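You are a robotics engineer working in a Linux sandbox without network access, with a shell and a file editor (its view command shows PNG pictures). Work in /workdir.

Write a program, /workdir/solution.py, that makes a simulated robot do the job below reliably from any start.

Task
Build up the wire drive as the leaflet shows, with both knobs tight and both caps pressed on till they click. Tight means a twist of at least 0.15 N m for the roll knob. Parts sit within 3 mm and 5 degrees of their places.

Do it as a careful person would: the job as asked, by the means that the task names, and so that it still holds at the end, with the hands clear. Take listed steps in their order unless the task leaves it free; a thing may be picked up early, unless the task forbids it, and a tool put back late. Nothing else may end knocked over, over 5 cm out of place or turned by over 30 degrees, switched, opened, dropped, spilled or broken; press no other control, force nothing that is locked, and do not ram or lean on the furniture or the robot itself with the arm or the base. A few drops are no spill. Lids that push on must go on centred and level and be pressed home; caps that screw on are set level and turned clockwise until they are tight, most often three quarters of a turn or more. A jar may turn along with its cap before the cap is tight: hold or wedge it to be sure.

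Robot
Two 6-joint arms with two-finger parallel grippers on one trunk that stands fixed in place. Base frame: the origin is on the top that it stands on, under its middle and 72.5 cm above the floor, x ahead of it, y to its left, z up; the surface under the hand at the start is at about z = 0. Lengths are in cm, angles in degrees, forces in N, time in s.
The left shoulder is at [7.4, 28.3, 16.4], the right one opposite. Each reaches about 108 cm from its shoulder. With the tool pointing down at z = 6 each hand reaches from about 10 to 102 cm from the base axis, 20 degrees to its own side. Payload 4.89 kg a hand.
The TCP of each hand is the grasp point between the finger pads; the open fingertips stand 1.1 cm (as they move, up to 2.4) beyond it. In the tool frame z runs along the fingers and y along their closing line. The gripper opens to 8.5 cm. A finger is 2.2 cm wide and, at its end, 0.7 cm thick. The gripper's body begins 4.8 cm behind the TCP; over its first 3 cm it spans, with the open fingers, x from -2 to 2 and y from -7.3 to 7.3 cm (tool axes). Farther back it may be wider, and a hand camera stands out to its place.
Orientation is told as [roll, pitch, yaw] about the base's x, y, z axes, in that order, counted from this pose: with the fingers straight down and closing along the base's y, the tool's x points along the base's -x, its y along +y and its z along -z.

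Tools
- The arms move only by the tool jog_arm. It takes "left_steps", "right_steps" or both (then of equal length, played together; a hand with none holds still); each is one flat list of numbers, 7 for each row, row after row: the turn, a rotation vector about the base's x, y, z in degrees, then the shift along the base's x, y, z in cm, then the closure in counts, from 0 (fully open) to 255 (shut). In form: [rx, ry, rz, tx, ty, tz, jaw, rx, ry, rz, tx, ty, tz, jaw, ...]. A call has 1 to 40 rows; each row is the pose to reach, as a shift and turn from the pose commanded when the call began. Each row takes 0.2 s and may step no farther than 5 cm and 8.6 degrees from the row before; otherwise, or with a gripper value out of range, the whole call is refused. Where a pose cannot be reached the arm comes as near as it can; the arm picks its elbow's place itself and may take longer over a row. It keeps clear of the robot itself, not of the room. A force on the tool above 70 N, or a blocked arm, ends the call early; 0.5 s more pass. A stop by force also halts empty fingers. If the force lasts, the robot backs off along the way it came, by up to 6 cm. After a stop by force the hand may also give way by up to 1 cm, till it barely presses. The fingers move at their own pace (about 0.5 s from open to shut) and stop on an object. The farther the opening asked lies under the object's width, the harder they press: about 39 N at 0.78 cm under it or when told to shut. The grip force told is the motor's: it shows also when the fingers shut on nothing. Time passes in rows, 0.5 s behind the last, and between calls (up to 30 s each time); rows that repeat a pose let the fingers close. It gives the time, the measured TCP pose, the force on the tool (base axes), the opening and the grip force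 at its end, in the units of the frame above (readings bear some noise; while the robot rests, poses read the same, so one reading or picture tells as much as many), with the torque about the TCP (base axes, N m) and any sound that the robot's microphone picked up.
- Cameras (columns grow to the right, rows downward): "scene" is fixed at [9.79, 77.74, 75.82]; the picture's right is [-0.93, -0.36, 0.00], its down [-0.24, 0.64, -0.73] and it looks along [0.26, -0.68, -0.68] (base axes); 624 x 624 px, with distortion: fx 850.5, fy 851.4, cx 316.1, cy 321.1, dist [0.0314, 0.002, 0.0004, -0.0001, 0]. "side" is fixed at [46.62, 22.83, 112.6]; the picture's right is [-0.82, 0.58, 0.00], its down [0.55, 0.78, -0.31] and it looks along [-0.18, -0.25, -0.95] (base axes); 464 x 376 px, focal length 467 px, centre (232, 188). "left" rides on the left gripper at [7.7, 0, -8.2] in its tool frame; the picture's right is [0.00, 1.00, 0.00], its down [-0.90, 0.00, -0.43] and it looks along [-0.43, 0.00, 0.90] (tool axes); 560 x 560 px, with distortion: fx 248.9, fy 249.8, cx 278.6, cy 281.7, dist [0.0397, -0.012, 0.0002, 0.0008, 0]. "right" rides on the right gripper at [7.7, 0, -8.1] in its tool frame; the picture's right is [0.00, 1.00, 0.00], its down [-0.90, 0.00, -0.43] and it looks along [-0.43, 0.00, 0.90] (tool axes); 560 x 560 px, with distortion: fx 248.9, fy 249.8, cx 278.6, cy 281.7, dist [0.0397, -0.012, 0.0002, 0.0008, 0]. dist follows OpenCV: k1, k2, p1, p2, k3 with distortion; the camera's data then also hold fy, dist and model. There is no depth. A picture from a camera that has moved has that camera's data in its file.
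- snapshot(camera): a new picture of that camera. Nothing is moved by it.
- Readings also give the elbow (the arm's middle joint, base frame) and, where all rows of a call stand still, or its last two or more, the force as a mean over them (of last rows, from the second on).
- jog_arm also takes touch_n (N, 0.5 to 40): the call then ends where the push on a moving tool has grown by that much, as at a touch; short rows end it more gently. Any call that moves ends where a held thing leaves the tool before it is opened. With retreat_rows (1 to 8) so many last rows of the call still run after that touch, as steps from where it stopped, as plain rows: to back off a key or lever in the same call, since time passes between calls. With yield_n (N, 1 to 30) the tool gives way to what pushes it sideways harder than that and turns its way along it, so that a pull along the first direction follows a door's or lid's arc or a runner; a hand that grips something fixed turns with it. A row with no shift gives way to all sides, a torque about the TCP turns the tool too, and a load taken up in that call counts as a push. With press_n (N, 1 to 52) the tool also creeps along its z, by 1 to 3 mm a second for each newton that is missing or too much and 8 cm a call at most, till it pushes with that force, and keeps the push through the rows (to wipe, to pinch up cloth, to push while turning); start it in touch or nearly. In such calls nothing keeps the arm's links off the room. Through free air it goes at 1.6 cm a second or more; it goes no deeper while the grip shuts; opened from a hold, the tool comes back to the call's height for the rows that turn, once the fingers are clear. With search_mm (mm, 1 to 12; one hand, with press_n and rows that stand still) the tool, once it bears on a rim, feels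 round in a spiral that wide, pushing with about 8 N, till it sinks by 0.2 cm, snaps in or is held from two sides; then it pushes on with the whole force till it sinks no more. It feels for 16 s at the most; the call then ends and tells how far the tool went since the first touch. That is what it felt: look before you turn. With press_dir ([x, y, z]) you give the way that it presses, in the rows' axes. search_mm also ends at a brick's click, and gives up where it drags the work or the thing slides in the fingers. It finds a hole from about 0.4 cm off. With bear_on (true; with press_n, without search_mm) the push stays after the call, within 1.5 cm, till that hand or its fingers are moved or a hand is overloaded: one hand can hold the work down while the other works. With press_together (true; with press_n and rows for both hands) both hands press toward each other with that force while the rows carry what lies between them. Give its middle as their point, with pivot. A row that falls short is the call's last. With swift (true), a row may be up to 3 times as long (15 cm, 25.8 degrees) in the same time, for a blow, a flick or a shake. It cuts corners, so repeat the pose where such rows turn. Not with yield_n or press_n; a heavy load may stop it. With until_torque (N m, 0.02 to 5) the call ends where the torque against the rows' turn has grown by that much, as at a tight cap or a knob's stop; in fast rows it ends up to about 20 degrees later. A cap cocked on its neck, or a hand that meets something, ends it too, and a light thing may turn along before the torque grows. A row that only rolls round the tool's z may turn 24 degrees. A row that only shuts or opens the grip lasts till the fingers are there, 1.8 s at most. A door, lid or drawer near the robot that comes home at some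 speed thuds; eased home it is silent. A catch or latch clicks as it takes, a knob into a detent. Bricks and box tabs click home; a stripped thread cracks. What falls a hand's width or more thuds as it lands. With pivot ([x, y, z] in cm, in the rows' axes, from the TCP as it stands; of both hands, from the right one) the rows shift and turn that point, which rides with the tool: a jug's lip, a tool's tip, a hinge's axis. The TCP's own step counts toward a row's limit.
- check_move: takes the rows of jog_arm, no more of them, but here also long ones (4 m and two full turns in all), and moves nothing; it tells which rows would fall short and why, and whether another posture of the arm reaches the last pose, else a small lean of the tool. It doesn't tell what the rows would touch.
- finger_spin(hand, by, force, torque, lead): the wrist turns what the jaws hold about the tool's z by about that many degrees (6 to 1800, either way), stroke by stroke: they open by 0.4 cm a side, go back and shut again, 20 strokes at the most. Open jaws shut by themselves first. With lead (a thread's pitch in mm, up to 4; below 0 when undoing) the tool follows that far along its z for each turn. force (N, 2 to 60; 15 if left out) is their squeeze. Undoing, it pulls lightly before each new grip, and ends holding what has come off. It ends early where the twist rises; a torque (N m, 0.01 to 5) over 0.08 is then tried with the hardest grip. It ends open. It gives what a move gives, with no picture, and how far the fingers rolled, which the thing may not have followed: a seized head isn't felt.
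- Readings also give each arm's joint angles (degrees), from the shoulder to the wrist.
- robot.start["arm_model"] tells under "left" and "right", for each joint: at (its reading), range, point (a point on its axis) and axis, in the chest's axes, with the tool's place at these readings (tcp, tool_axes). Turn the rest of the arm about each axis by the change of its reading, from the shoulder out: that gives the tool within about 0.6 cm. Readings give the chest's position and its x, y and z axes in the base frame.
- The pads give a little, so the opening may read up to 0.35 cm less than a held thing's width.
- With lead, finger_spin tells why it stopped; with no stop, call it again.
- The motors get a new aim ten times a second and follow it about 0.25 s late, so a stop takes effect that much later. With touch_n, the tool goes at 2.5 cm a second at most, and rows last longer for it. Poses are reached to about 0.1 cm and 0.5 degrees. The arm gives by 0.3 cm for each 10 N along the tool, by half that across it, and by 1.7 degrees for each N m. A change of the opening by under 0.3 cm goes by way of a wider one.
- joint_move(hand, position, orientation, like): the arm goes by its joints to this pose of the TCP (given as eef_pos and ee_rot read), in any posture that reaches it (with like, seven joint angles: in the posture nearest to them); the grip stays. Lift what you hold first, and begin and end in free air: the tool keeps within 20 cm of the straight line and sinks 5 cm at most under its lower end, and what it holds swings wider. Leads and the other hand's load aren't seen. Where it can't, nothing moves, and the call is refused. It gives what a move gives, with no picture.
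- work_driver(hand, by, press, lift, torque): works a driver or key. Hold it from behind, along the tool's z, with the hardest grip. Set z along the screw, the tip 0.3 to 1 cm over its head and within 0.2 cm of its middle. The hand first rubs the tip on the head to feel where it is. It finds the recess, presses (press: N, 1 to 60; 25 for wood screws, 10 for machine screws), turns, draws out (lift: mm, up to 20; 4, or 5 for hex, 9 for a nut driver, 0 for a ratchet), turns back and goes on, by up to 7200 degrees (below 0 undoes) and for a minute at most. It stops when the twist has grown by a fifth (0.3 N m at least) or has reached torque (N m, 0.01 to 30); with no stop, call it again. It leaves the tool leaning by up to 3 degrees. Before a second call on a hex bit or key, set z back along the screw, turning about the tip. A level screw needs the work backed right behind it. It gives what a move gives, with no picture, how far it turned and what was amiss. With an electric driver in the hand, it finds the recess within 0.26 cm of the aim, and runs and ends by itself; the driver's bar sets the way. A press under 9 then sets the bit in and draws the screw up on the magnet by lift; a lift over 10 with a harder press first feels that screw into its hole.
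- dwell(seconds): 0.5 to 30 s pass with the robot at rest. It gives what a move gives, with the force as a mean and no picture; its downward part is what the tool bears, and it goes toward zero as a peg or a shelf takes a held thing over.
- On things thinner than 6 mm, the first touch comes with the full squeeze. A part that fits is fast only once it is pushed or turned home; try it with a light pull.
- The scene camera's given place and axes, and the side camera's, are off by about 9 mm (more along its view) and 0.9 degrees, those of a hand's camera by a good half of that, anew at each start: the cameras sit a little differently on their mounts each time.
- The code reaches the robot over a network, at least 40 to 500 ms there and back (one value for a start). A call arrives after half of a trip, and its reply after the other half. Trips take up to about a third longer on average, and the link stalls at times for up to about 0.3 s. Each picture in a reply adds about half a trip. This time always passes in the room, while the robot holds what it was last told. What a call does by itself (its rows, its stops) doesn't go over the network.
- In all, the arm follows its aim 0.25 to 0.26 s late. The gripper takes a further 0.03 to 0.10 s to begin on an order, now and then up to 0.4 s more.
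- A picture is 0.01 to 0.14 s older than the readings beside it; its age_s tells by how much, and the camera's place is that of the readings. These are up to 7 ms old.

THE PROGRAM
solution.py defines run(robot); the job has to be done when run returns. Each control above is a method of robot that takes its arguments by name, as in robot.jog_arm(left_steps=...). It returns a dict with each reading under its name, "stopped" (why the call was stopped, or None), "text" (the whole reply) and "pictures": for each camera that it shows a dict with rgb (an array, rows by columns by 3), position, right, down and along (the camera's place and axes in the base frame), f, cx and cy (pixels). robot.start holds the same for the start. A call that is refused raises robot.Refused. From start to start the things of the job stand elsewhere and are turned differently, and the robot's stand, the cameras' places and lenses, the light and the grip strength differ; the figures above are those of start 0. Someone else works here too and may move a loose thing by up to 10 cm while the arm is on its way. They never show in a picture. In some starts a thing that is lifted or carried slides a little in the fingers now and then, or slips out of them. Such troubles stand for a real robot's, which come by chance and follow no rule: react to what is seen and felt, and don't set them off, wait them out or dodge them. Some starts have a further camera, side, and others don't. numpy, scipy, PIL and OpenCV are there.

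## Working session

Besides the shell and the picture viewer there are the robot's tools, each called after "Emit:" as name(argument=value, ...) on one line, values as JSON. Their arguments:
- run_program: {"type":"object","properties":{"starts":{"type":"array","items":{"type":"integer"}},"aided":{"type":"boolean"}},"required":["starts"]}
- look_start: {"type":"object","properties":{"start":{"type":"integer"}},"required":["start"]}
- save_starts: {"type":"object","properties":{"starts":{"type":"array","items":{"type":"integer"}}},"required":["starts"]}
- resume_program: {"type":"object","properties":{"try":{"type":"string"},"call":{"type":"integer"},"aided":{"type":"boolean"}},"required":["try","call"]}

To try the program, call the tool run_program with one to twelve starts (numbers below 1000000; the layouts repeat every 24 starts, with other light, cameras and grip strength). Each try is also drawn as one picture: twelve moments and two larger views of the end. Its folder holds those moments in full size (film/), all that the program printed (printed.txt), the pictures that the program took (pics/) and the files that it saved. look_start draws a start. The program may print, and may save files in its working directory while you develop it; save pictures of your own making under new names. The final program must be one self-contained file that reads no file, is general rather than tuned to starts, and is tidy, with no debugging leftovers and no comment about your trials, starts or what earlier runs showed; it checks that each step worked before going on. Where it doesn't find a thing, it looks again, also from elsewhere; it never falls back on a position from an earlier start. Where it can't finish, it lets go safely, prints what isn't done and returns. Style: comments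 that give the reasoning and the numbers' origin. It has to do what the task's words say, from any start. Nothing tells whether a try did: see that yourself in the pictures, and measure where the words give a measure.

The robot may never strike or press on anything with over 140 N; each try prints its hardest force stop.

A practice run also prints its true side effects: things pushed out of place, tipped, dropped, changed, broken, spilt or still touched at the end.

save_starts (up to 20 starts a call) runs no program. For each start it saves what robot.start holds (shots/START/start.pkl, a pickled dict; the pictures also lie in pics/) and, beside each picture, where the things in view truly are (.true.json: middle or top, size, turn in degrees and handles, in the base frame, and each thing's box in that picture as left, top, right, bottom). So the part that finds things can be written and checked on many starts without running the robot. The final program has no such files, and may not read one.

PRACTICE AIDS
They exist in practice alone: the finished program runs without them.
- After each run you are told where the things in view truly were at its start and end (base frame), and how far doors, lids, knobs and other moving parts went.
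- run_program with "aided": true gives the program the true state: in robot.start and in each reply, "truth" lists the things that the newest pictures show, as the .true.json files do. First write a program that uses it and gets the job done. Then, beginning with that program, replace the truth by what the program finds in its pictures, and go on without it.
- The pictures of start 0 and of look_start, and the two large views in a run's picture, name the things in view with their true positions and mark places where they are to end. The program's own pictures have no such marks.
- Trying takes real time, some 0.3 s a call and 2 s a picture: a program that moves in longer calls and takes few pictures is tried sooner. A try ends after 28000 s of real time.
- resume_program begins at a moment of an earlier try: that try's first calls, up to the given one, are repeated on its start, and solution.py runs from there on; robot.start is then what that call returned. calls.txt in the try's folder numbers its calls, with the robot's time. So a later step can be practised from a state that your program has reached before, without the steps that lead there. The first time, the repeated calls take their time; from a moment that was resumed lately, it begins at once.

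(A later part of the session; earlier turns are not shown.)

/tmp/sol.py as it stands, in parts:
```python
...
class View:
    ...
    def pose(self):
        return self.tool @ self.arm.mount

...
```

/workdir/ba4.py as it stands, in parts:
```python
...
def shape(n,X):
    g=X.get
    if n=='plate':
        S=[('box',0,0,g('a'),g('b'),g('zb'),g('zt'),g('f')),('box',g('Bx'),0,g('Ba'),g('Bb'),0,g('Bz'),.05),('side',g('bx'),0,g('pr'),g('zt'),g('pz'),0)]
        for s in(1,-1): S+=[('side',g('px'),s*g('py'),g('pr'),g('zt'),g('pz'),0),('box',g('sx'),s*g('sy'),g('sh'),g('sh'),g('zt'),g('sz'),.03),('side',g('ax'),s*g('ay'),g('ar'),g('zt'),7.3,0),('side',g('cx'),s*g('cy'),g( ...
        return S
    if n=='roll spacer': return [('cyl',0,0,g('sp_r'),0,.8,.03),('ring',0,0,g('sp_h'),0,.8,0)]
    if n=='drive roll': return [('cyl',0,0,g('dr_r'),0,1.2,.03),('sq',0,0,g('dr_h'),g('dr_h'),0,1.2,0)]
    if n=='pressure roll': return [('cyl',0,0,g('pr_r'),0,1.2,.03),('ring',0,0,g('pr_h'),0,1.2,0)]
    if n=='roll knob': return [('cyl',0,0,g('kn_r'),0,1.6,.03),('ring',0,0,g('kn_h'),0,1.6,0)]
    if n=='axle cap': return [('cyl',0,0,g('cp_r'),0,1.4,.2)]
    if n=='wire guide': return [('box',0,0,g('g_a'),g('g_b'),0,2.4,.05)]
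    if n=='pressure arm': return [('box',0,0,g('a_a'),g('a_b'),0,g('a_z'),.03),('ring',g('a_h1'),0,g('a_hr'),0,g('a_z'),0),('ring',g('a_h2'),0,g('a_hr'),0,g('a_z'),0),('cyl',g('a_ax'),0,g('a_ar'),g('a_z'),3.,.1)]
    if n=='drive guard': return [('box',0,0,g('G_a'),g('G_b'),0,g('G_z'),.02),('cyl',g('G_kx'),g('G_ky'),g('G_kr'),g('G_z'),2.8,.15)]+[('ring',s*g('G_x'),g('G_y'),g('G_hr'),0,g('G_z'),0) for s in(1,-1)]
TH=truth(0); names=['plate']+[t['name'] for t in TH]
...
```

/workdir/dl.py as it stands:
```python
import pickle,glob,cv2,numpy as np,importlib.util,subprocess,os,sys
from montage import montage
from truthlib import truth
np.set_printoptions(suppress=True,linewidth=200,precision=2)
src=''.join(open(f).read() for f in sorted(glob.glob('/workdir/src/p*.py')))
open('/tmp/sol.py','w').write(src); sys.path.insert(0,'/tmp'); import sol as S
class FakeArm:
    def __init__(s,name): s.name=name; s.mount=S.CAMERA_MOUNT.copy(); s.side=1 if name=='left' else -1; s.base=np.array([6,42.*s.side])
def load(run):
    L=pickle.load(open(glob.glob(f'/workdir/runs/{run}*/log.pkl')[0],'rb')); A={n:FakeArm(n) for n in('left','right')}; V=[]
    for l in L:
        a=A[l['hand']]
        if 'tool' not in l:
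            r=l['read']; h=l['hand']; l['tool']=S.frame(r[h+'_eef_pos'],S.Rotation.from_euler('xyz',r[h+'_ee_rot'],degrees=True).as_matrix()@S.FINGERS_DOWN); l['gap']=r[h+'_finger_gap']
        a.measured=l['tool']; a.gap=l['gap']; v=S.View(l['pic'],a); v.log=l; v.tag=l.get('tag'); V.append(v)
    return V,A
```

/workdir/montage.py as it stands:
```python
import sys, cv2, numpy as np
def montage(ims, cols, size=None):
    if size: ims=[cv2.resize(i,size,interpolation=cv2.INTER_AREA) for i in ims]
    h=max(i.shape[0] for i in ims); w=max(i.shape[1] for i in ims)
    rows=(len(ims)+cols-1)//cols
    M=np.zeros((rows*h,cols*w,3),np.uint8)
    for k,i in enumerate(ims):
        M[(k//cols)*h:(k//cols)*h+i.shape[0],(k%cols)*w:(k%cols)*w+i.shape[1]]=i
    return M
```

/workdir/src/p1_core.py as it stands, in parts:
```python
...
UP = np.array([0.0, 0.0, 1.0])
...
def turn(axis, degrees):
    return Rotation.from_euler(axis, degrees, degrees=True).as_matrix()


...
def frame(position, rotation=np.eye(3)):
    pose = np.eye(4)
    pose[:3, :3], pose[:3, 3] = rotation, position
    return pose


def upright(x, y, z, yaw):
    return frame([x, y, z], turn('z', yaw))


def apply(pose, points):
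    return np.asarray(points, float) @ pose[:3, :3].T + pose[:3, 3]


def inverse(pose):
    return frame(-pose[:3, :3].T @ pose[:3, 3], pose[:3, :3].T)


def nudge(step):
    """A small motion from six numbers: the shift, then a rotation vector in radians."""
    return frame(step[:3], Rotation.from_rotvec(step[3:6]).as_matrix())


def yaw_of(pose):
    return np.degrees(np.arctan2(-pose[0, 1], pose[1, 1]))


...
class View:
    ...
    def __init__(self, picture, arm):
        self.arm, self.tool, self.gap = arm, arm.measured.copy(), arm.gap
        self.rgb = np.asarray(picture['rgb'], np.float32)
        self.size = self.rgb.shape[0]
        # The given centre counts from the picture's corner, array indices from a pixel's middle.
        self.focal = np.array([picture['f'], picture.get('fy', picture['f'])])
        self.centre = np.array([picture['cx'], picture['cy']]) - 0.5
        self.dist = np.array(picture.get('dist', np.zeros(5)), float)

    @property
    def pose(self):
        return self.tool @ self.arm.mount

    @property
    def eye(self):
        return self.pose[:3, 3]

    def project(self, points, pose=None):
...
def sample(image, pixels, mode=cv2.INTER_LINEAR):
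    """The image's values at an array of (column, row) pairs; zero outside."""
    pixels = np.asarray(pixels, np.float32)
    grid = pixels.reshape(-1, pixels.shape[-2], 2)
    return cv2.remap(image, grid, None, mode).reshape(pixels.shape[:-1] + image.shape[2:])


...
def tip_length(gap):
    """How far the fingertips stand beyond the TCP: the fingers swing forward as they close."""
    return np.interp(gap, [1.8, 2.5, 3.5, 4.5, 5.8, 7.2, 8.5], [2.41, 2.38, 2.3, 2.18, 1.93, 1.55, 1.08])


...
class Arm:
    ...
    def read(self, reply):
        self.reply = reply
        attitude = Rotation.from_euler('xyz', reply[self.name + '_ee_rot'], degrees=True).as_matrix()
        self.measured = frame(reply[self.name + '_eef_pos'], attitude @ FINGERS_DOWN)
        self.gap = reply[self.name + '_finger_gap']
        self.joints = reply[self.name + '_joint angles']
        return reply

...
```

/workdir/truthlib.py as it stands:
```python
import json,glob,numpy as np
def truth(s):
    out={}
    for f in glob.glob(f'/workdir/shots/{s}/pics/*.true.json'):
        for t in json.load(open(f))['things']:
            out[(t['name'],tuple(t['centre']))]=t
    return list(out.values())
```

View /workdir/v/a.png

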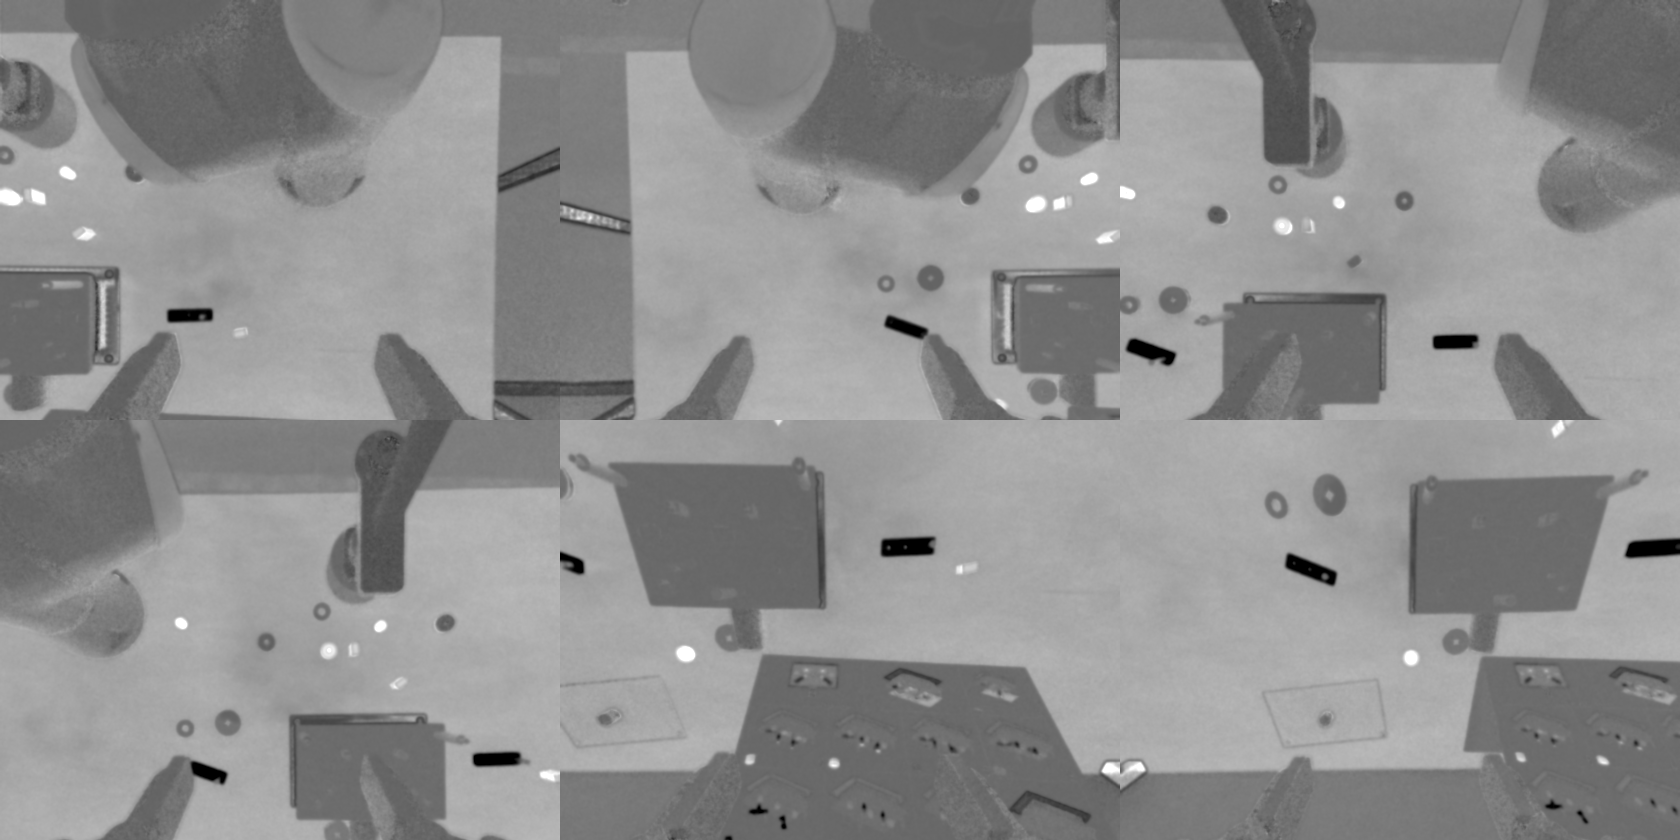

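```bash
cd /workdir && python -c "
import pickle,numpy as np
X,p,c=pickle.load(open('ba4.pkl','rb')); print({k:round(float(v),3) for k,v in X.items()})
from dl import *
for r in('004','007','008'):
  V,A=load(r)
  for h in A:
    o=[]
    for v in [v for v in V if v.arm.name==h][::4]:
        c=np.log(v.rgb[:330]+8); g=c[...,1]-.5*(c[...,0]+c[...,2]); w=c[...,0]-c[...,2]; m=(g>.08)&(g<.3)&(abs(w)<.3)
        o.append((round(float(np.median(g[m])),2),round(float(np.median(w[m])),2),int(np.median(v.rgb[:330,:,1][m]))))
    print(r,h,o[:9])
import json
for f in glob.glob('shots/*/pics/*.true.json'):
    for t in json.load(open(f))['things']:
        if 'leaf' in t['name']: print(f,t)
"
python -c "
import pickle,cv2
from montage import *
L=pickle.load(open('runs/005_start0/log.pkl','rb'))
print([(i,l['tag'],l['read'][l['hand']+'_finger_gap']) for i,l in enumerate(L) if l['tag'] not in('part','plate')])
L=pickle.load(open('runs/004_start0/log.pkl','rb'))
print([(i,l['tag']) for i,l in enumerate(L) if l['tag'] not in('part','plate')])
"
```

```text
{'a': 6.679, 'b': 10.442, 'zt': 5.99, 'zb': 4.772, 'f': 0.156, 'Ba': 7.623, 'Bb': 10.886, 'Bz': 0.906, 'Bx': -0.009, 'px': -5.264, 'py': 9.396, 'pr': 0.584, 'pz': 10.85, 'bx': 5.033, 'sx': -2.795, 'sy': 3.701, 'sh': 0.5, 'sz': 7.879, 'ax': 2.581, 'ay': 5.846, 'ar': 0.291, 'cx': 3.993, 'cy': 7.527, 'sp_r': 1.28, 'sp_h': 0.749, 'dr_r': 1.936, 'dr_h': 0.51, 'pr_r': 1.469, 'pr_h': 0.45, 'kn_r': 1.186, 'kn_h': 0.323, 'cp_r': 0.872, 'g_a': 0.969, 'g_b': 0.575, 'a_a': 3.384, 'a_b': 0.888, 'a_z': 0.777, 'a_h1': 2.498, 'a_h2': 0.304, 'a_hr': 0.331, 'a_ax': -2.508, 'a_ar': 0.39, 'G_a': 10.304, 'G_b': 6.014, 'G_z': 0.357, 'G_x': 9.408, 'G_y': -5.11, 'G_hr': 0.336, 'G_kx': -0.026, 'G_ky': -0.0, 'G_kr': 1.163}
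004 left [(0.17, 0.1, 134), (0.17, 0.1, 114), (0.17, 0.09, 128), (0.17, 0.1, 115)]
004 right [(0.17, 0.12, 131), (0.18, 0.12, 135), (0.17, 0.12, 123), (0.19, 0.11, 111)]
007 left [(0.17, 0.1, 121), (0.17, 0.1, 124), (0.17, 0.1, 129), (0.16, 0.1, 118), (0.16, 0.1, 122), (0.16, 0.1, 117), (0.18, 0.1, 144), (0.17, 0.1, 147), (0.17, 0.1, 111)]
007 right [(0.17, 0.12, 111), (0.18, 0.12, 128), (0.17, 0.12, 117), (0.17, 0.12, 123), (0.17, 0.12, 112), (0.17, 0.12, 127), (0.17, 0.12, 127), (0.17, 0.12, 99), (0.18, 0.12, 87)]
008 left [(0.17, 0.1, 129), (0.17, 0.1, 134), (0.18, 0.09, 144), (0.16, 0.1, 128), (0.16, 0.1, 114), (0.16, 0.09, 126), (0.17, 0.1, 144)]
008 right [(0.17, 0.12, 109), (0.16, 0.12, 154)]
shots/10/pics/000_side.true.json {'name': 'wire drive leaflet', 'centre': [56.4, 13.2, 13.3], 'size': [42.0, 19.3, 26.5], 'yaw': -93.0, 'tilt': 0, 'foot_top_z': [0.0, 26.5], 'box': [83, 84, 238, 191]}
shots/10/pics/000_scene.true.json {'name': 'wire drive leaflet', 'centre': [56.4, 13.2, 13.3], 'size': [42.0, 19.3, 26.5], 'yaw': -93.0, 'tilt': 0, 'foot_top_z': [0.0, 26.5], 'box': [187, 120, 379, 302]}
shots/10/pics/000_right.true.json {'name': 'wire drive leaflet', 'centre': [56.4, 13.2, 13.3], 'size': [42.0, 19.3, 26.5], 'yaw': -93.0, 'tilt': 0, 'foot_top_z': [0.0, 26.5], 'box': [528, 159, 563, 233]}
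shots/10/pics/000_left.true.json {'name': 'wire drive leaflet', 'centre': [56.4, 13.2, 13.3], 'size': [42.0, 19.3, 26.5], 'yaw': -93.0, 'tilt': 0, 'foot_top_z': [0.0, 26.5], 'box': [-5, 152, 563, 422]}
[(0, 'fing', 5.78), (1, 'fing', 3.54), (2, 'fing', 1.79), (18, 'guard', 8.51), (19, 'guard', 8.51), (20, 'guard', 8.51), (21, 'guard', 8.51), (22, 'guard', 8.51), (23, 'guard', 8.51)]
[(24, 'mast'), (25, 'mast'), (26, 'mast'), (27, 'hand')]
```

```bash
cd /workdir && python -c "
from dl import *
V,A=load('004')
ims=[v.rgb[:,:,::-1].astype(np.uint8) for v in V[24:28]]
for v in V[24:28]: print(v.arm.name,v.eye,v.pose[:3,2])
l=V[27].log['read']; print({k:l[k] for k in l if 'eef' in k or 'rot' in k})
cv2.imwrite('v/a.png',montage(ims,2))
"
```

```text
left [37.41 15.48 30.06] [-0.67 -0.24 -0.7 ]
left [26.25 27.99 30.08] [-0.46 -0.55 -0.7 ]
left [13.22 25.77 43.22] [-0.07 -0.43 -0.9 ]
right [ 35.05 -40.29  20.59] [0.   0.99 0.1 ]
{'left_eef_pos': [30.22, 0.05, 35.22], 'left_ee_rot': [0.0, 0.0, -90.1], 'right_eef_pos': [35.05, -29.97, 25.08], 'right_ee_rot': [-0.5, -70.3, 90.4]}
```

View /workdir/v/a.png

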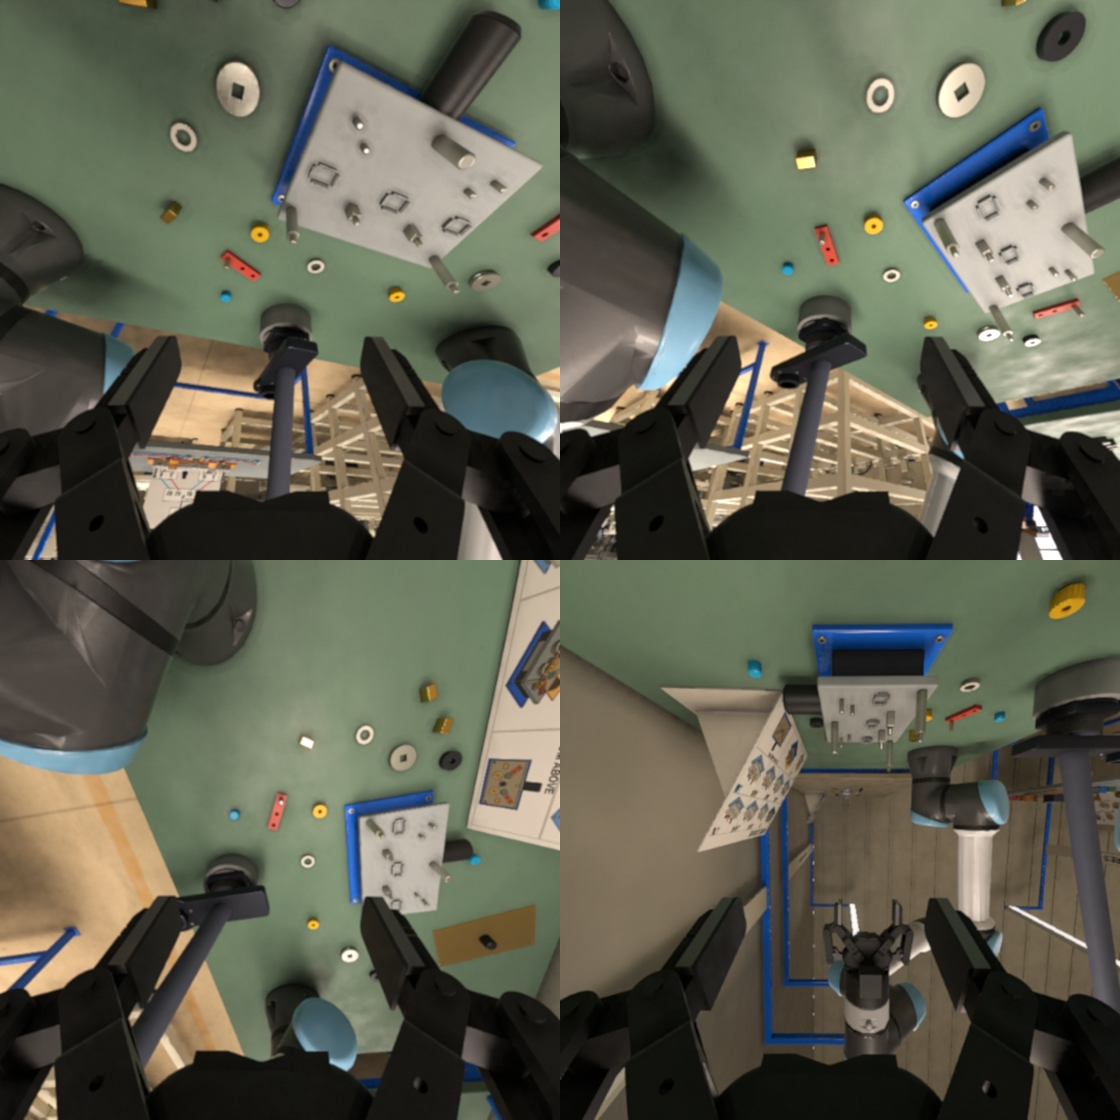

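```bash
cd /workdir && cat > src/p2_shapes.py <<'EOF'


# ---------------------------------------------------------------------------- shapes

@dataclass
class Prism:
    """An upright cylinder (half is its radius) or block (half is a pair) in its owner's frame.

    `shows` tells which of its edges the fit relies on: 'all', only the 'sides' (pins, whose tips
    are chamfered), only the 'rim' (a hole, which takes up no room) or 'none'.
    """
    x: float
    y: float
    half: object
    foot: float
    top: float
    shows: str = 'all'
    bevel: float = 0.03

    @property
    def round(self):
        return np.isscalar(self.half)

    def distance(self, points, endless=False):
        """Signed distance of points from it; if endless, all that lies under it counts as inside."""
        flat = np.abs(points[..., :2] - [self.x, self.y])
        if self.round:
            across = np.hypot(flat[..., 0], flat[..., 1]) - self.half
        else:
            across = outside(flat[..., 0] - self.half[0], flat[..., 1] - self.half[1])
        height = points[..., 2] - self.top
        return outside(across, height if endless else np.maximum(height, self.foot - points[..., 2]))

    def contour(self, spacing):
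        """Points round its cross-section, about its own middle, with their outward normals."""
        if self.round:
            angles = np.linspace(0, 2 * np.pi, int(np.clip(2 * np.pi * self.half / spacing, 16, 48)), endpoint=False)
            normals = np.c_[np.cos(angles), np.sin(angles), 0 * angles]
            return self.half * normals, normals
        half, points, normals = np.array([*self.half, 0.0]), [], []
        for normal in np.array([[1.0, 0, 0], [0, 1, 0], [-1, 0, 0], [0, -1, 0]]):
            along = np.cross(UP, normal)
            length = abs(along @ half) - 0.15       # corners are blurred in a picture
            count = int(np.clip(2 * length / spacing, 6, 36))
            points.append(normal * half + np.linspace(-length, length, count)[:, None] * along)
            normals.append(np.tile(normal, (count, 1)))
        return np.vstack(points), np.vstack(normals)

    def edges(self, eye):
        """Points on the edges that face the eye, and the edges' directions there."""
        middle = np.array([self.x, self.y, 0.0])
        eye = eye - middle
        points, normals = self.contour(0.22)
        along = np.cross(UP, normals)
        if self.shows == 'rim':
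            return middle + points + self.top * UP, along
        facing = np.sum((eye - points) * normals, 1) > 0
        found = []

        def grazed(core, direction, outward):
            """On a rounded edge the outline lies where the line of sight grazes it."""
            out = np.cross(direction, eye - core)
            out *= (np.sign(np.sum(out * outward, 1)) / np.linalg.norm(out, axis=1))[:, None]
            found.append((core + self.bevel * out, direction))

        if self.shows == 'all':
            core = points - self.bevel * normals
            grazed(core[~facing] + (self.top - self.bevel) * UP, along[~facing], normals[~facing] + UP)
            grazed(core[facing] + (self.foot + self.bevel) * UP, along[facing], normals[facing] - UP)
            if self.bevel < 0.1:                    # only a sharp edge shows between top and side
                found.append((points[facing] + self.top * UP, along[facing]))
        # Upright outlines stand where the side turns away, if the eye looks slantwise enough.
        if np.hypot(*eye[:2]) * (self.top - self.foot) > 0.4 * abs(eye[2] - self.top):
            heights = np.linspace(0.25, 0.75, 6)[:, None] * (self.top - self.foot) + self.foot
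            for k in np.flatnonzero(facing != np.roll(facing, 1)):
                out = normals[k] + normals[k - 1]
                core = out * [*(np.array(self.half) - self.bevel), 0] if not self.round else \
                    out / np.linalg.norm(out) * (self.half - self.bevel)
                grazed(core + heights * UP, np.tile(UP, (6, 1)), out)
        if not found:
            return np.zeros((0, 3)), np.zeros((0, 3))
        return middle + np.vstack([p for p, _ in found]), np.vstack([d for _, d in found])


def outside(a, b):
    """Signed distance from the corner where both a and b are below zero."""
    return np.hypot(np.maximum(a, 0), np.maximum(b, 0)) + np.minimum(np.maximum(a, b), 0)


def distance_to(shape, pose, points, endless=False):
    local = apply(inverse(pose), points)
    return np.min([prism.distance(local, endless) for prism in shape if prism.shows != 'rim'], 0)


def screened(points, eye, shape, pose, margin):
    """Which points have this shape between them and the eye."""
    rays = eye - points
    rays /= np.linalg.norm(rays, axis=-1, keepdims=True)
    steps = np.r_[np.arange(0.3, 3, 0.25), np.arange(3, 14, 0.5)]
    return distance_to(shape, pose, points[:, None] + steps[:, None] * rays[:, None]).min(1) < margin


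# All sizes were measured by fitting these shapes to hand-camera pictures from many sides.
# The fixture's frame: under the plate's middle, x toward the motor, y along the wire.
PLATE_TOP = 6.0
FIXTURE = [Prism(0, 0, (6.68, 10.45), 4.8, PLATE_TOP, bevel=0.16),     # plate
           Prism(0, 0, (7.62, 10.89), 0, 0.9, bevel=0.1),              # blue base
           Prism(0, 0, (5.5, 8.5), 0.9, 4.8, 'none'),                  # gear housing
           Prism(9.5, 0, (4.0, 1.9), 1.0, 4.8, 'none'),                # motor
           Prism(5.03, 0, 0.59, PLATE_TOP, 10.6, 'sides')]             # the guard's rest
for _y in (1, -1):
    FIXTURE += [Prism(-5.27, 9.4 * _y, 0.59, PLATE_TOP, 10.6, 'sides'),    # post
                Prism(-5.27, 9.4 * _y, 0.3, 10.6, 11.6, 'none'),           # its pin
                Prism(-2.8, 3.7 * _y, (0.5, 0.5), PLATE_TOP, 7.9),         # square shaft
                Prism(-2.8, 3.7 * _y, 0.3, 7.9, 9.0, 'none'),              # its stud
                Prism(2.58, 5.85 * _y, 0.29, PLATE_TOP, 7.2, 'sides'),     # the arm's stop pin
                Prism(3.99, 7.53 * _y, 0.29, PLATE_TOP, 7.6, 'sides')]     # the arm's pivot pin
FIXTURE += [Prism(-0.8, _y, (0.95, 1.35), PLATE_TOP, 6.5, 'none') for _y in (-8, 0, 8)]    # pockets

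# The robot's own trunk in the base frame: foot, bracket and the lower part of the pole.
TRUNK = [Prism(0, 0, 4.6, 0, 4.5, 'none'), Prism(0, 0, 3.5, 4.5, 8.5, 'none'),
         Prism(-1.5, 0, (8.5, 2.3), 8.3, 10.0, 'none'), Prism(-1, 0, 2.5, 10, 20, 'none')]


@dataclass
class Kind:
    """A kind of part, standing on its foot, and how it is held."""
    name: str
    count: int
    colour: str
    shape: list
    symmetry: float     # it looks the same after this turn; 0 if it is round
    grips: list         # (place along its x, yaw of the hand, width); a round grip has yaw None
    tips: float         # height of the fingertips over its foot
    lead_in: float      # how far over its seat it can first meet something


# The fingertips stay clear of what surrounds each seat: the pockets' walls (0.5 high) for a
# guide, the guides' tops for a knob while it is spun, the pressure roll for a cap.
GUIDE = Kind('wire guide', 3, 'yellow', [Prism(0, 0, (0.98, 0.58), 0, 2.4, bevel=0.05)],
             180, [(0, 0, 1.2), (0, 90, 2.0)], 0.9, 0.5)
SPACER = Kind('roll spacer', 2, 'grey', [Prism(0, 0, 1.28, 0, 0.8), Prism(0, 0, 0.75, 0, 0.8, 'rim')],
              0, [(0, None, 2.6)], 0.18, 3.0)
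LEVER = Kind('pressure arm', 2, 'red',
             [Prism(0, 0, (3.39, 0.89), 0, 0.8), Prism(-2.5, 0, 0.39, 0.8, 3.0, bevel=0.1),
              Prism(2.5, 0, 0.33, 0, 0.8, 'rim'), Prism(0.3, 0, 0.33, 0, 0.8, 'rim')],
             360, [(1.4, 0, 1.8)], 0.18, 1.6)      # held midway between its two holes
DRIVE_ROLL = Kind('drive roll', 2, 'grey', [Prism(0, 0, 1.96, 0, 1.2), Prism(0, 0, (0.52, 0.52), 0, 1.2, 'rim')],
                  90, [(0, None, 4.0)], 0.25, 2.2)
PRESSURE_ROLL = Kind('pressure roll', 2, 'grey', [Prism(0, 0, 1.48, 0, 1.2), Prism(0, 0, 0.45, 0, 1.2, 'rim')],
                     0, [(0, None, 3.0)], 0.25, 2.2)
KNOB = Kind('roll knob', 2, 'yellow', [Prism(0, 0, 1.19, 0, 1.6), Prism(0, 0, 0.32, 0, 1.6, 'rim')],
            0, [(0, None, 2.4)], 0.55, 1.0)
CAP = Kind('axle cap', 2, 'blue', [Prism(0, 0, 0.88, 0, 1.4, bevel=0.2)], 0, [(0, None, 1.8)], 0.4, 1.0)
GUARD = Kind('drive guard', 1, 'yellow',
             [Prism(0, 0, (10.3, 6.0), 0, 0.36), Prism(0, 0, 1.17, 0.36, 2.8, bevel=0.15),
              Prism(9.4, -5.11, 0.34, 0, 0.36, 'rim'), Prism(-9.4, -5.11, 0.34, 0, 0.36, 'rim')],
             360, [(0, None, 2.4)], 1.0, 1.0)
KINDS = [GUIDE, SPACER, LEVER, DRIVE_ROLL, PRESSURE_ROLL, KNOB, CAP, GUARD]

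# The leaflet's steps 2 to 9 in their order: each part's seat in the fixture's frame.
SEATS = [(GUIDE, upright(-0.8, y, 6.0, 90)) for y in (0, -8, 8)] + [
    (kind, upright(x, y * side, z, yaw * side))
    for kind, x, y, z, yaw in [(SPACER, -2.8, 3.7, 6.0, 0), (LEVER, 2.385, 5.615, 6.0, 50),
                               (DRIVE_ROLL, -2.8, 3.7, 6.8, 0), (PRESSURE_ROLL, 0.78, 3.7, 6.8, 0),
                               (KNOB, -2.8, 3.7, 8.0, 0), (CAP, 0.78, 3.7, 8.0, 0)]
    for side in (-1, 1)] + [(GUARD, upright(-0.16, 0, 10.6, -90))]


def finger_profile(gap):
    """Rows of (tool z, half width in x, inner y, outer y) from a fingertip back to the palm.

    Read off pictures of the gripper: a finger thickens from 0.7 at its tip to 3 at its link.
    """
    tip, inner = tip_length(gap), gap / 2
    return np.array([[tip, 1.1, inner, inner + 0.7], [tip - 1.5, 1.1, inner, inner + 1.3],
                     [tip - 3.75, 1.35, inner, inner + 2.0], [tip - 5.0, 1.95, inner, inner + 3.0],
                     [-5.5, 2.0, 0.0, min(inner + 5.4, 7.3)], [-7.8, 2.0, 0.0, 7.3]])


def finger_mask(view):
    """The pixels that the hand's own fingers cover."""
    mask = np.zeros((view.size, view.size), np.uint8)
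    profile = finger_profile(view.gap)
    for side in (1, -1):
        for pair in zip(profile, profile[1:]):
            corners = [(x, side * y, z) for z, half, *ys in pair for x in (half, -half) for y in ys]
            pixels = view.project(apply(view.tool, corners)).clip(-2000, 2000)
            cv2.fillConvexPoly(mask, cv2.convexHull(pixels.round().astype(np.int32)), 1)
    return cv2.dilate(mask, np.ones((7, 7), np.uint8)).astype(np.float32)
EOF
cat > src/p3_fit.py <<'EOF'


# ---------------------------------------------------------------------------- fitting shapes to edges

def contrast_image(view):
    """Brightness, greenness and warmth: steel can match the bench in brightness, but not in hue."""
    return view.rgb @ np.array([[1 / 3, -1.0, 0.6], [1 / 3, 2.0, 0.0], [1 / 3, -1.0, -0.6]], np.float32)


def outline(view, shape, pose, screens=()):
    """The shape's edge points that this view should show, with their directions."""
    eye = apply(inverse(pose), view.eye)
    points, directions = [], []
    for prism in shape:
        if prism.shows != 'none':
            p, d = prism.edges(eye)
            others = [other for other in shape if other is not prism and other.shows != 'rim']
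            if others and len(p):
                keep = ~screened(p, eye, others, np.eye(4), 0.05)
                p, d = p[keep], d[keep]
            points.append(p)
            directions.append(d)
    points, directions = apply(pose, np.vstack(points)), np.vstack(directions) @ pose[:3, :3].T
    pixels = view.project(points)
    keep = (pixels.min(1) > 6) & (pixels.max(1) < view.size - 7)
    keep &= sample(view.layer(finger_mask), pixels) < 0.5
    for screen_shape, screen_pose in screens:
        if keep.any():
            keep[keep] = ~screened(points[keep], view.eye, screen_shape, screen_pose, 0.2)
    return points[keep], directions[keep]


def match_edges(view, points, directions, reach):
    """Looks up to `reach` pixels to both sides of each model point for the picture's edge.

    Returns each point's miss in pixels (NaN where there is no edge) and how many pixels the point
    moves toward the edge for each cm that it is shifted along x, y and z.
    """
    pose = view.pose
    pixels = view.project(points, pose)
    slopes = np.stack([view.project(points + 0.01 * axis, pose) - pixels for axis in np.eye(3)], 2) / 0.01
    along = np.einsum('nij,nj->ni', slopes, directions)
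    along /= np.linalg.norm(along, axis=1, keepdims=True) + 1e-9
    across = along[:, ::-1] * [-1, 1]
    offsets = np.arange(-reach - 1, reach + 1.01, 0.25)
    lines = pixels[:, None] + offsets[:, None] * across[:, None]
    profile = sum(sample(view.layer(contrast_image), lines + k * along[:, None], cv2.INTER_CUBIC) for k in (-1, 0, 1)) / 3
    slope = np.linalg.norm(profile[:, 4:] - profile[:, :-4], axis=2)    # grey levels a pixel
    before, peak, after, offsets = slope[:, :-4], slope[:, 2:-2], slope[:, 4:], offsets[4:-4]
    # An edge is a peak well over the grain; a strong one counts for more, a near one too.
    is_edge = (peak >= slope[:, 1:-3]) & (peak > slope[:, 3:-1]) & (peak > 4)
    merit = is_edge * np.sqrt(peak) * np.exp(-0.7 * (offsets / reach) ** 2)
    best = np.arange(len(points)), merit.argmax(1)
    bend = np.minimum(before[best] - 2 * peak[best] + after[best], -1e-6)
    miss = offsets[best[1]] + 0.5 * np.clip(0.5 * (before[best] - after[best]) / bend, -1, 1)
    return np.where(is_edge[best], miss, np.nan), np.einsum('nij,ni->nj', slopes, across)


def fit(shape, pose, views, spread, reaches=(5, 3, 2, 1.5), screens=(), axes=np.eye(3), calibrate=()):
    """Moves a shape till its edges lie on the pictures' edges, by robust least squares.

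    `spread` tells how far it may be expected to be off, as shifts and turns about `axes` (zero
    holds it fast). The camera mounts of the arms in `calibrate` are adjusted along with it.
    Returns the pose and the share of its edge points that then lie on an edge.
    """
    spread = np.r_[spread[:3], np.radians(spread[3:])]
    # The mounts are said to be off by some 5 mm and 0.5 degrees.
    spread = np.r_[spread, np.tile([0.5] * 3 + [np.radians(0.5)] * 3, len(calibrate))]
    total, support = np.zeros(len(spread)), 0.0
    for reach in reaches:
        slopes, misses = [], []
        for view in views:
            points, directions = outline(view, shape, pose, screens)
            if len(points):
                miss, pull = match_edges(view, points, directions, reach)
                blocks = [pull @ axes, np.cross(points - pose[:3, 3], pull) @ axes]
                for arm in calibrate:
                    camera = -view.pose[:3, :3] * (view.arm is arm)
                    blocks += [pull @ camera, np.cross(points - view.eye, pull) @ camera]
                slopes.append(np.hstack(blocks) * spread)
                misses.append(miss)
        if sum(map(len, misses)) < 12:
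            return pose, 0.0
        slopes, misses = np.vstack(slopes), np.concatenate(misses)
        seen = ~np.isnan(misses)
        slopes, misses, step = slopes[seen], misses[seen], np.zeros(len(spread))
        for width in np.array([3, 2, 1.5, 1, 1, 1]) * reach / 5:
            weights = 1 / (1 + ((misses - slopes @ step) / width) ** 2) ** 2
            step = np.linalg.solve((slopes.T * weights) @ slopes + np.eye(len(spread)),
                                   (slopes.T * weights) @ misses - total)
        support = np.sum(np.exp(-((misses - slopes @ step) / 0.8) ** 2)) / len(seen)
        total += step
        step = step * spread
        pose = frame(pose[:3, 3] + axes @ step[:3], Rotation.from_rotvec(axes @ step[3:6]).as_matrix() @ pose[:3, :3])
        for k, arm in enumerate(calibrate):
            arm.mount = arm.mount @ nudge(step[6 * k + 6:])
    return pose, support
EOF
cat > src/p4_find.py <<'EOF'


# ---------------------------------------------------------------------------- finding things

def hues(rgb):
    """Greenness and warmth as log ratios, which shadows leave nearly unchanged."""
    red, green, blue = np.log(cv2.GaussianBlur(rgb, (0, 0), 0.6) + 6).transpose(2, 0, 1)
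    return green - (red + blue) / 2, red - blue


def bench_hue(views):
    """The bench's hue in one camera: the commonest greenish one in its overview pictures."""
    greenness, warmth = np.concatenate([np.array(hues(view.rgb[:view.size * 3 // 5])).reshape(2, -1) for view in views], 1)
    keep = (greenness > 0.08) & (abs(warmth) < 0.5)
    for _ in range(3):
        hue = np.median(greenness[keep]), np.median(warmth[keep])
        keep = (abs(greenness - hue[0]) < 0.05) & (abs(warmth - hue[1]) < 0.1)
    return hue


COLOURS = ['grey', 'yellow', 'red', 'blue']


def colour_layers(view):
    """For each pixel, how surely it is grey, yellow, red or blue; the bench is none of them.

    Counted from the bench's hue, grey things (steel, black, paper) lie 0.1 to 0.17 lower in
    greenness and red ones 0.4 lower; yellow and blue ones lie over 0.6 away in warmth.
    """
    greenness, warmth = hues(view.rgb)
    greenness, warmth = greenness - view.arm.bench_hue[0], warmth - view.arm.bench_hue[1]

    def over(value, limit, softness):
        return np.clip((value - limit) / softness + 0.5, 0, 1)

    warm, blue = over(warmth, 0.3, 0.2), over(-warmth, 0.3, 0.2)
    red = warm * over(-greenness, 0.22, 0.1)
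    grey = over(-greenness, 0.065, 0.04) * (1 - warm - blue)
    return np.dstack([grey, warm - red, red, blue]).astype(np.float32)


class TopView:
    """A grid over the bench, onto which pictures are laid as if they showed one level."""

    def __init__(self, low, high, cell):
        self.cell = cell
        self.points = np.stack(np.meshgrid(*[np.arange(a, b, cell) for a, b in zip(low, high)], indexing='ij'), -1)

    def colours(self, view, z):
        """The colour layers at this level, and where the view shows it at all."""
        pixels = view.project(np.dstack([self.points, np.full(self.points.shape[:2], z)]))
        shown = sample(1 - view.layer(finger_mask), pixels) > 0.99
        return sample(view.layer(colour_layers), pixels), shown

    def section(self, views, z):
        """Where something may stand at this level: no view sees the bench through there.

        Things that only hide a spot from one side drop out. Also returns the mean colours.
        """
        filled, total, count = 1.0, 0.0, 0
        for view in views:
            colours, shown = self.colours(view, z)
            filled = np.minimum(filled, np.where(shown, colours.sum(2), 1))
            total, count = total + colours * shown[..., None], count + shown
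        return filled, total / np.maximum(count, 1)[..., None]

    def best_match(self, image, pattern, size, yaws):
        """The place and yaw at which a pattern, a function of (x, y), agrees best with the image."""
        reach = int(size / self.cell)
        offsets = np.stack(np.meshgrid(*[np.arange(-reach, reach + 1) * self.cell] * 2, indexing='ij'), -1)
        best = (-np.inf,)
        for yaw in yaws:
            kernel = pattern(*(offsets @ turn('z', yaw)[:2, :2]).transpose(2, 0, 1)).astype(np.float32)
            score = cv2.filter2D(image.astype(np.float32), -1, kernel, borderType=cv2.BORDER_CONSTANT)
            cell = np.unravel_index(score.argmax(), score.shape)
            best = max(best, (score[cell] / kernel.clip(0).sum(), *self.points[cell], yaw))
        return best


def slab(half, border):
    """A pattern that asks for a filled rectangle with nothing round it."""
    def pattern(x, y):
        distance = outside(abs(x) - half[0], abs(y) - half[1])
        return np.where(distance < 0, 1.0, np.where(distance < border, -1.0, 0.0))
    return pattern


# What the arms can reach of the bench, with the wall behind it.
WORKSPACE = (-8, -66), (80, 66)


def find_fixture(views):
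    """The fixture is the grey slab of the plate's size that stands free at the plate's height."""
    top = TopView(*WORKSPACE, 0.4)
    filled, colours = top.section(views, PLATE_TOP)
    score, x, y, yaw = top.best_match(filled * colours[..., 0], slab(FIXTURE[0].half, 3), 17, range(-90, 90, 3))
    if score < 0.4:
        return None
    # The plate looks the same half a turn round; its posts and pins do not.
    arms = list({view.arm.name: view.arm for view in views}.values())
    pose, _ = fit(FIXTURE[:1], upright(x, y, 0, yaw), views, (1, 1, 0, 0, 0, 3), (7, 5, 4, 3), calibrate=arms)
    fits = [fit(FIXTURE, pose @ upright(0, 0, 0, half_turn), views, (0.3, 0.3, 0, 0, 0, 1), (2, 2)) for half_turn in (0, 180)]
    return max(fits, key=lambda result: result[1])[0]
EOF
python - <<'EOF'
import re
p='/workdir/src/p1_core.py'; s=open(p).read()
s=s.replace("""np.zeros(5)), float)

""","""np.zeros(5)), float)
        self.layers = {}

    def layer(self, maker):
        \"\"\"An image derived from this picture, made once.\"\"\"
        if maker not in self.layers:
            self.layers[maker] = maker(self)
        return self.layers[maker]

""",1)
open(p,'w').write(s)
EOF
cat >> dl.py <<'EOF'
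def sethue(V,A):
    for a in A.values():
        vs=[v for v in V if v.arm is a][:4]
        if vs: a.bench_hue=S.bench_hue(vs)
def draw(v,items,zoom=2,crop=None,wire=False):
    im=cv2.resize(np.ascontiguousarray(v.rgb[:,:,::-1]).astype(np.uint8),None,fx=zoom,fy=zoom,interpolation=cv2.INTER_CUBIC)
    for shape,pose in items:
        if wire:
            P=np.vstack([p.contour(.3)[0]+[p.x,p.y,z] for p in shape for z in(p.foot,p.top)]); P=S.apply(pose,P); miss=np.zeros(len(P))
        else:
            P,D=S.outline(v,shape,pose)
            if not len(P): continue
            miss,_=S.match_edges(v,P,D,2)
        for u,m in zip(v.project(P),miss):
            if abs(u).max()<2000: cv2.circle(im,tuple(((u+.5)*zoom).astype(int)),1,(255,0,255) if abs(m)<.7 else (0,0,255),-1)
    if crop is not None:
        x0,y0,x1,y1=[int(c*zoom) for c in crop]; im=cv2.copyMakeBorder(im,400,400,400,400,0)[y0+400:y1+400,x0+400:x1+400]
    return im
EOF
cat > t1.py <<'EOF'
from dl import *
import time
V,A=load('009'); sethue(V,A); print([a.bench_hue for a in A.values()])
t=time.time(); P=S.find_fixture(V); print(time.time()-t,P[:3,3],S.yaw_of(P))
P,s=S.fit(S.FIXTURE,P,V,(1,1,0,0,0,3),(3,2,2,1.5),calibrate=list(A.values())); print(P[:3,3],S.yaw_of(P),s)
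for a in A.values(): print((S.inverse(S.CAMERA_MOUNT)@a.mount)[:3])
top=S.TopView(*S.WORKSPACE,.2); f,c=top.section(V,.4)
im=(f[...,None]*(c@np.array([[200,200,200],[0,220,255],[0,0,255],[255,120,0]])+30)).clip(0,255).astype(np.uint8)
ims=[im,draw(V[7],[(S.FIXTURE,P)],crop=(130,20,460,260)),draw(V[4],[(S.TRUNK,np.eye(4))],wire=True,crop=(30,20,360,260)),draw(V[3],[(S.TRUNK,np.eye(4)),(S.FIXTURE[1:4],P)],wire=True,crop=(300,50,560,400),zoom=1.4)]
cv2.imwrite('v/a.png',montage(ims,2))
EOF
python t1.py
```

```text
[(np.float32(0.16660738), np.float32(0.045211792)), (np.float32(0.1736114), np.float32(0.013396263))]
1.0881931781768799 [30.83 -0.17  0.  ] -0.014254431513631765
[30.99 -0.12  0.  ] -0.08487000217966867 0.7671294561132451
[[ 1.    0.01 -0.   -0.05]
 [-0.01  1.    0.    0.18]
 [ 0.   -0.    1.    1.03]]
[[ 1.   -0.01 -0.    0.04]
 [ 0.01  1.    0.01 -0.36]
 [ 0.   -0.01  1.   -0.99]]
```

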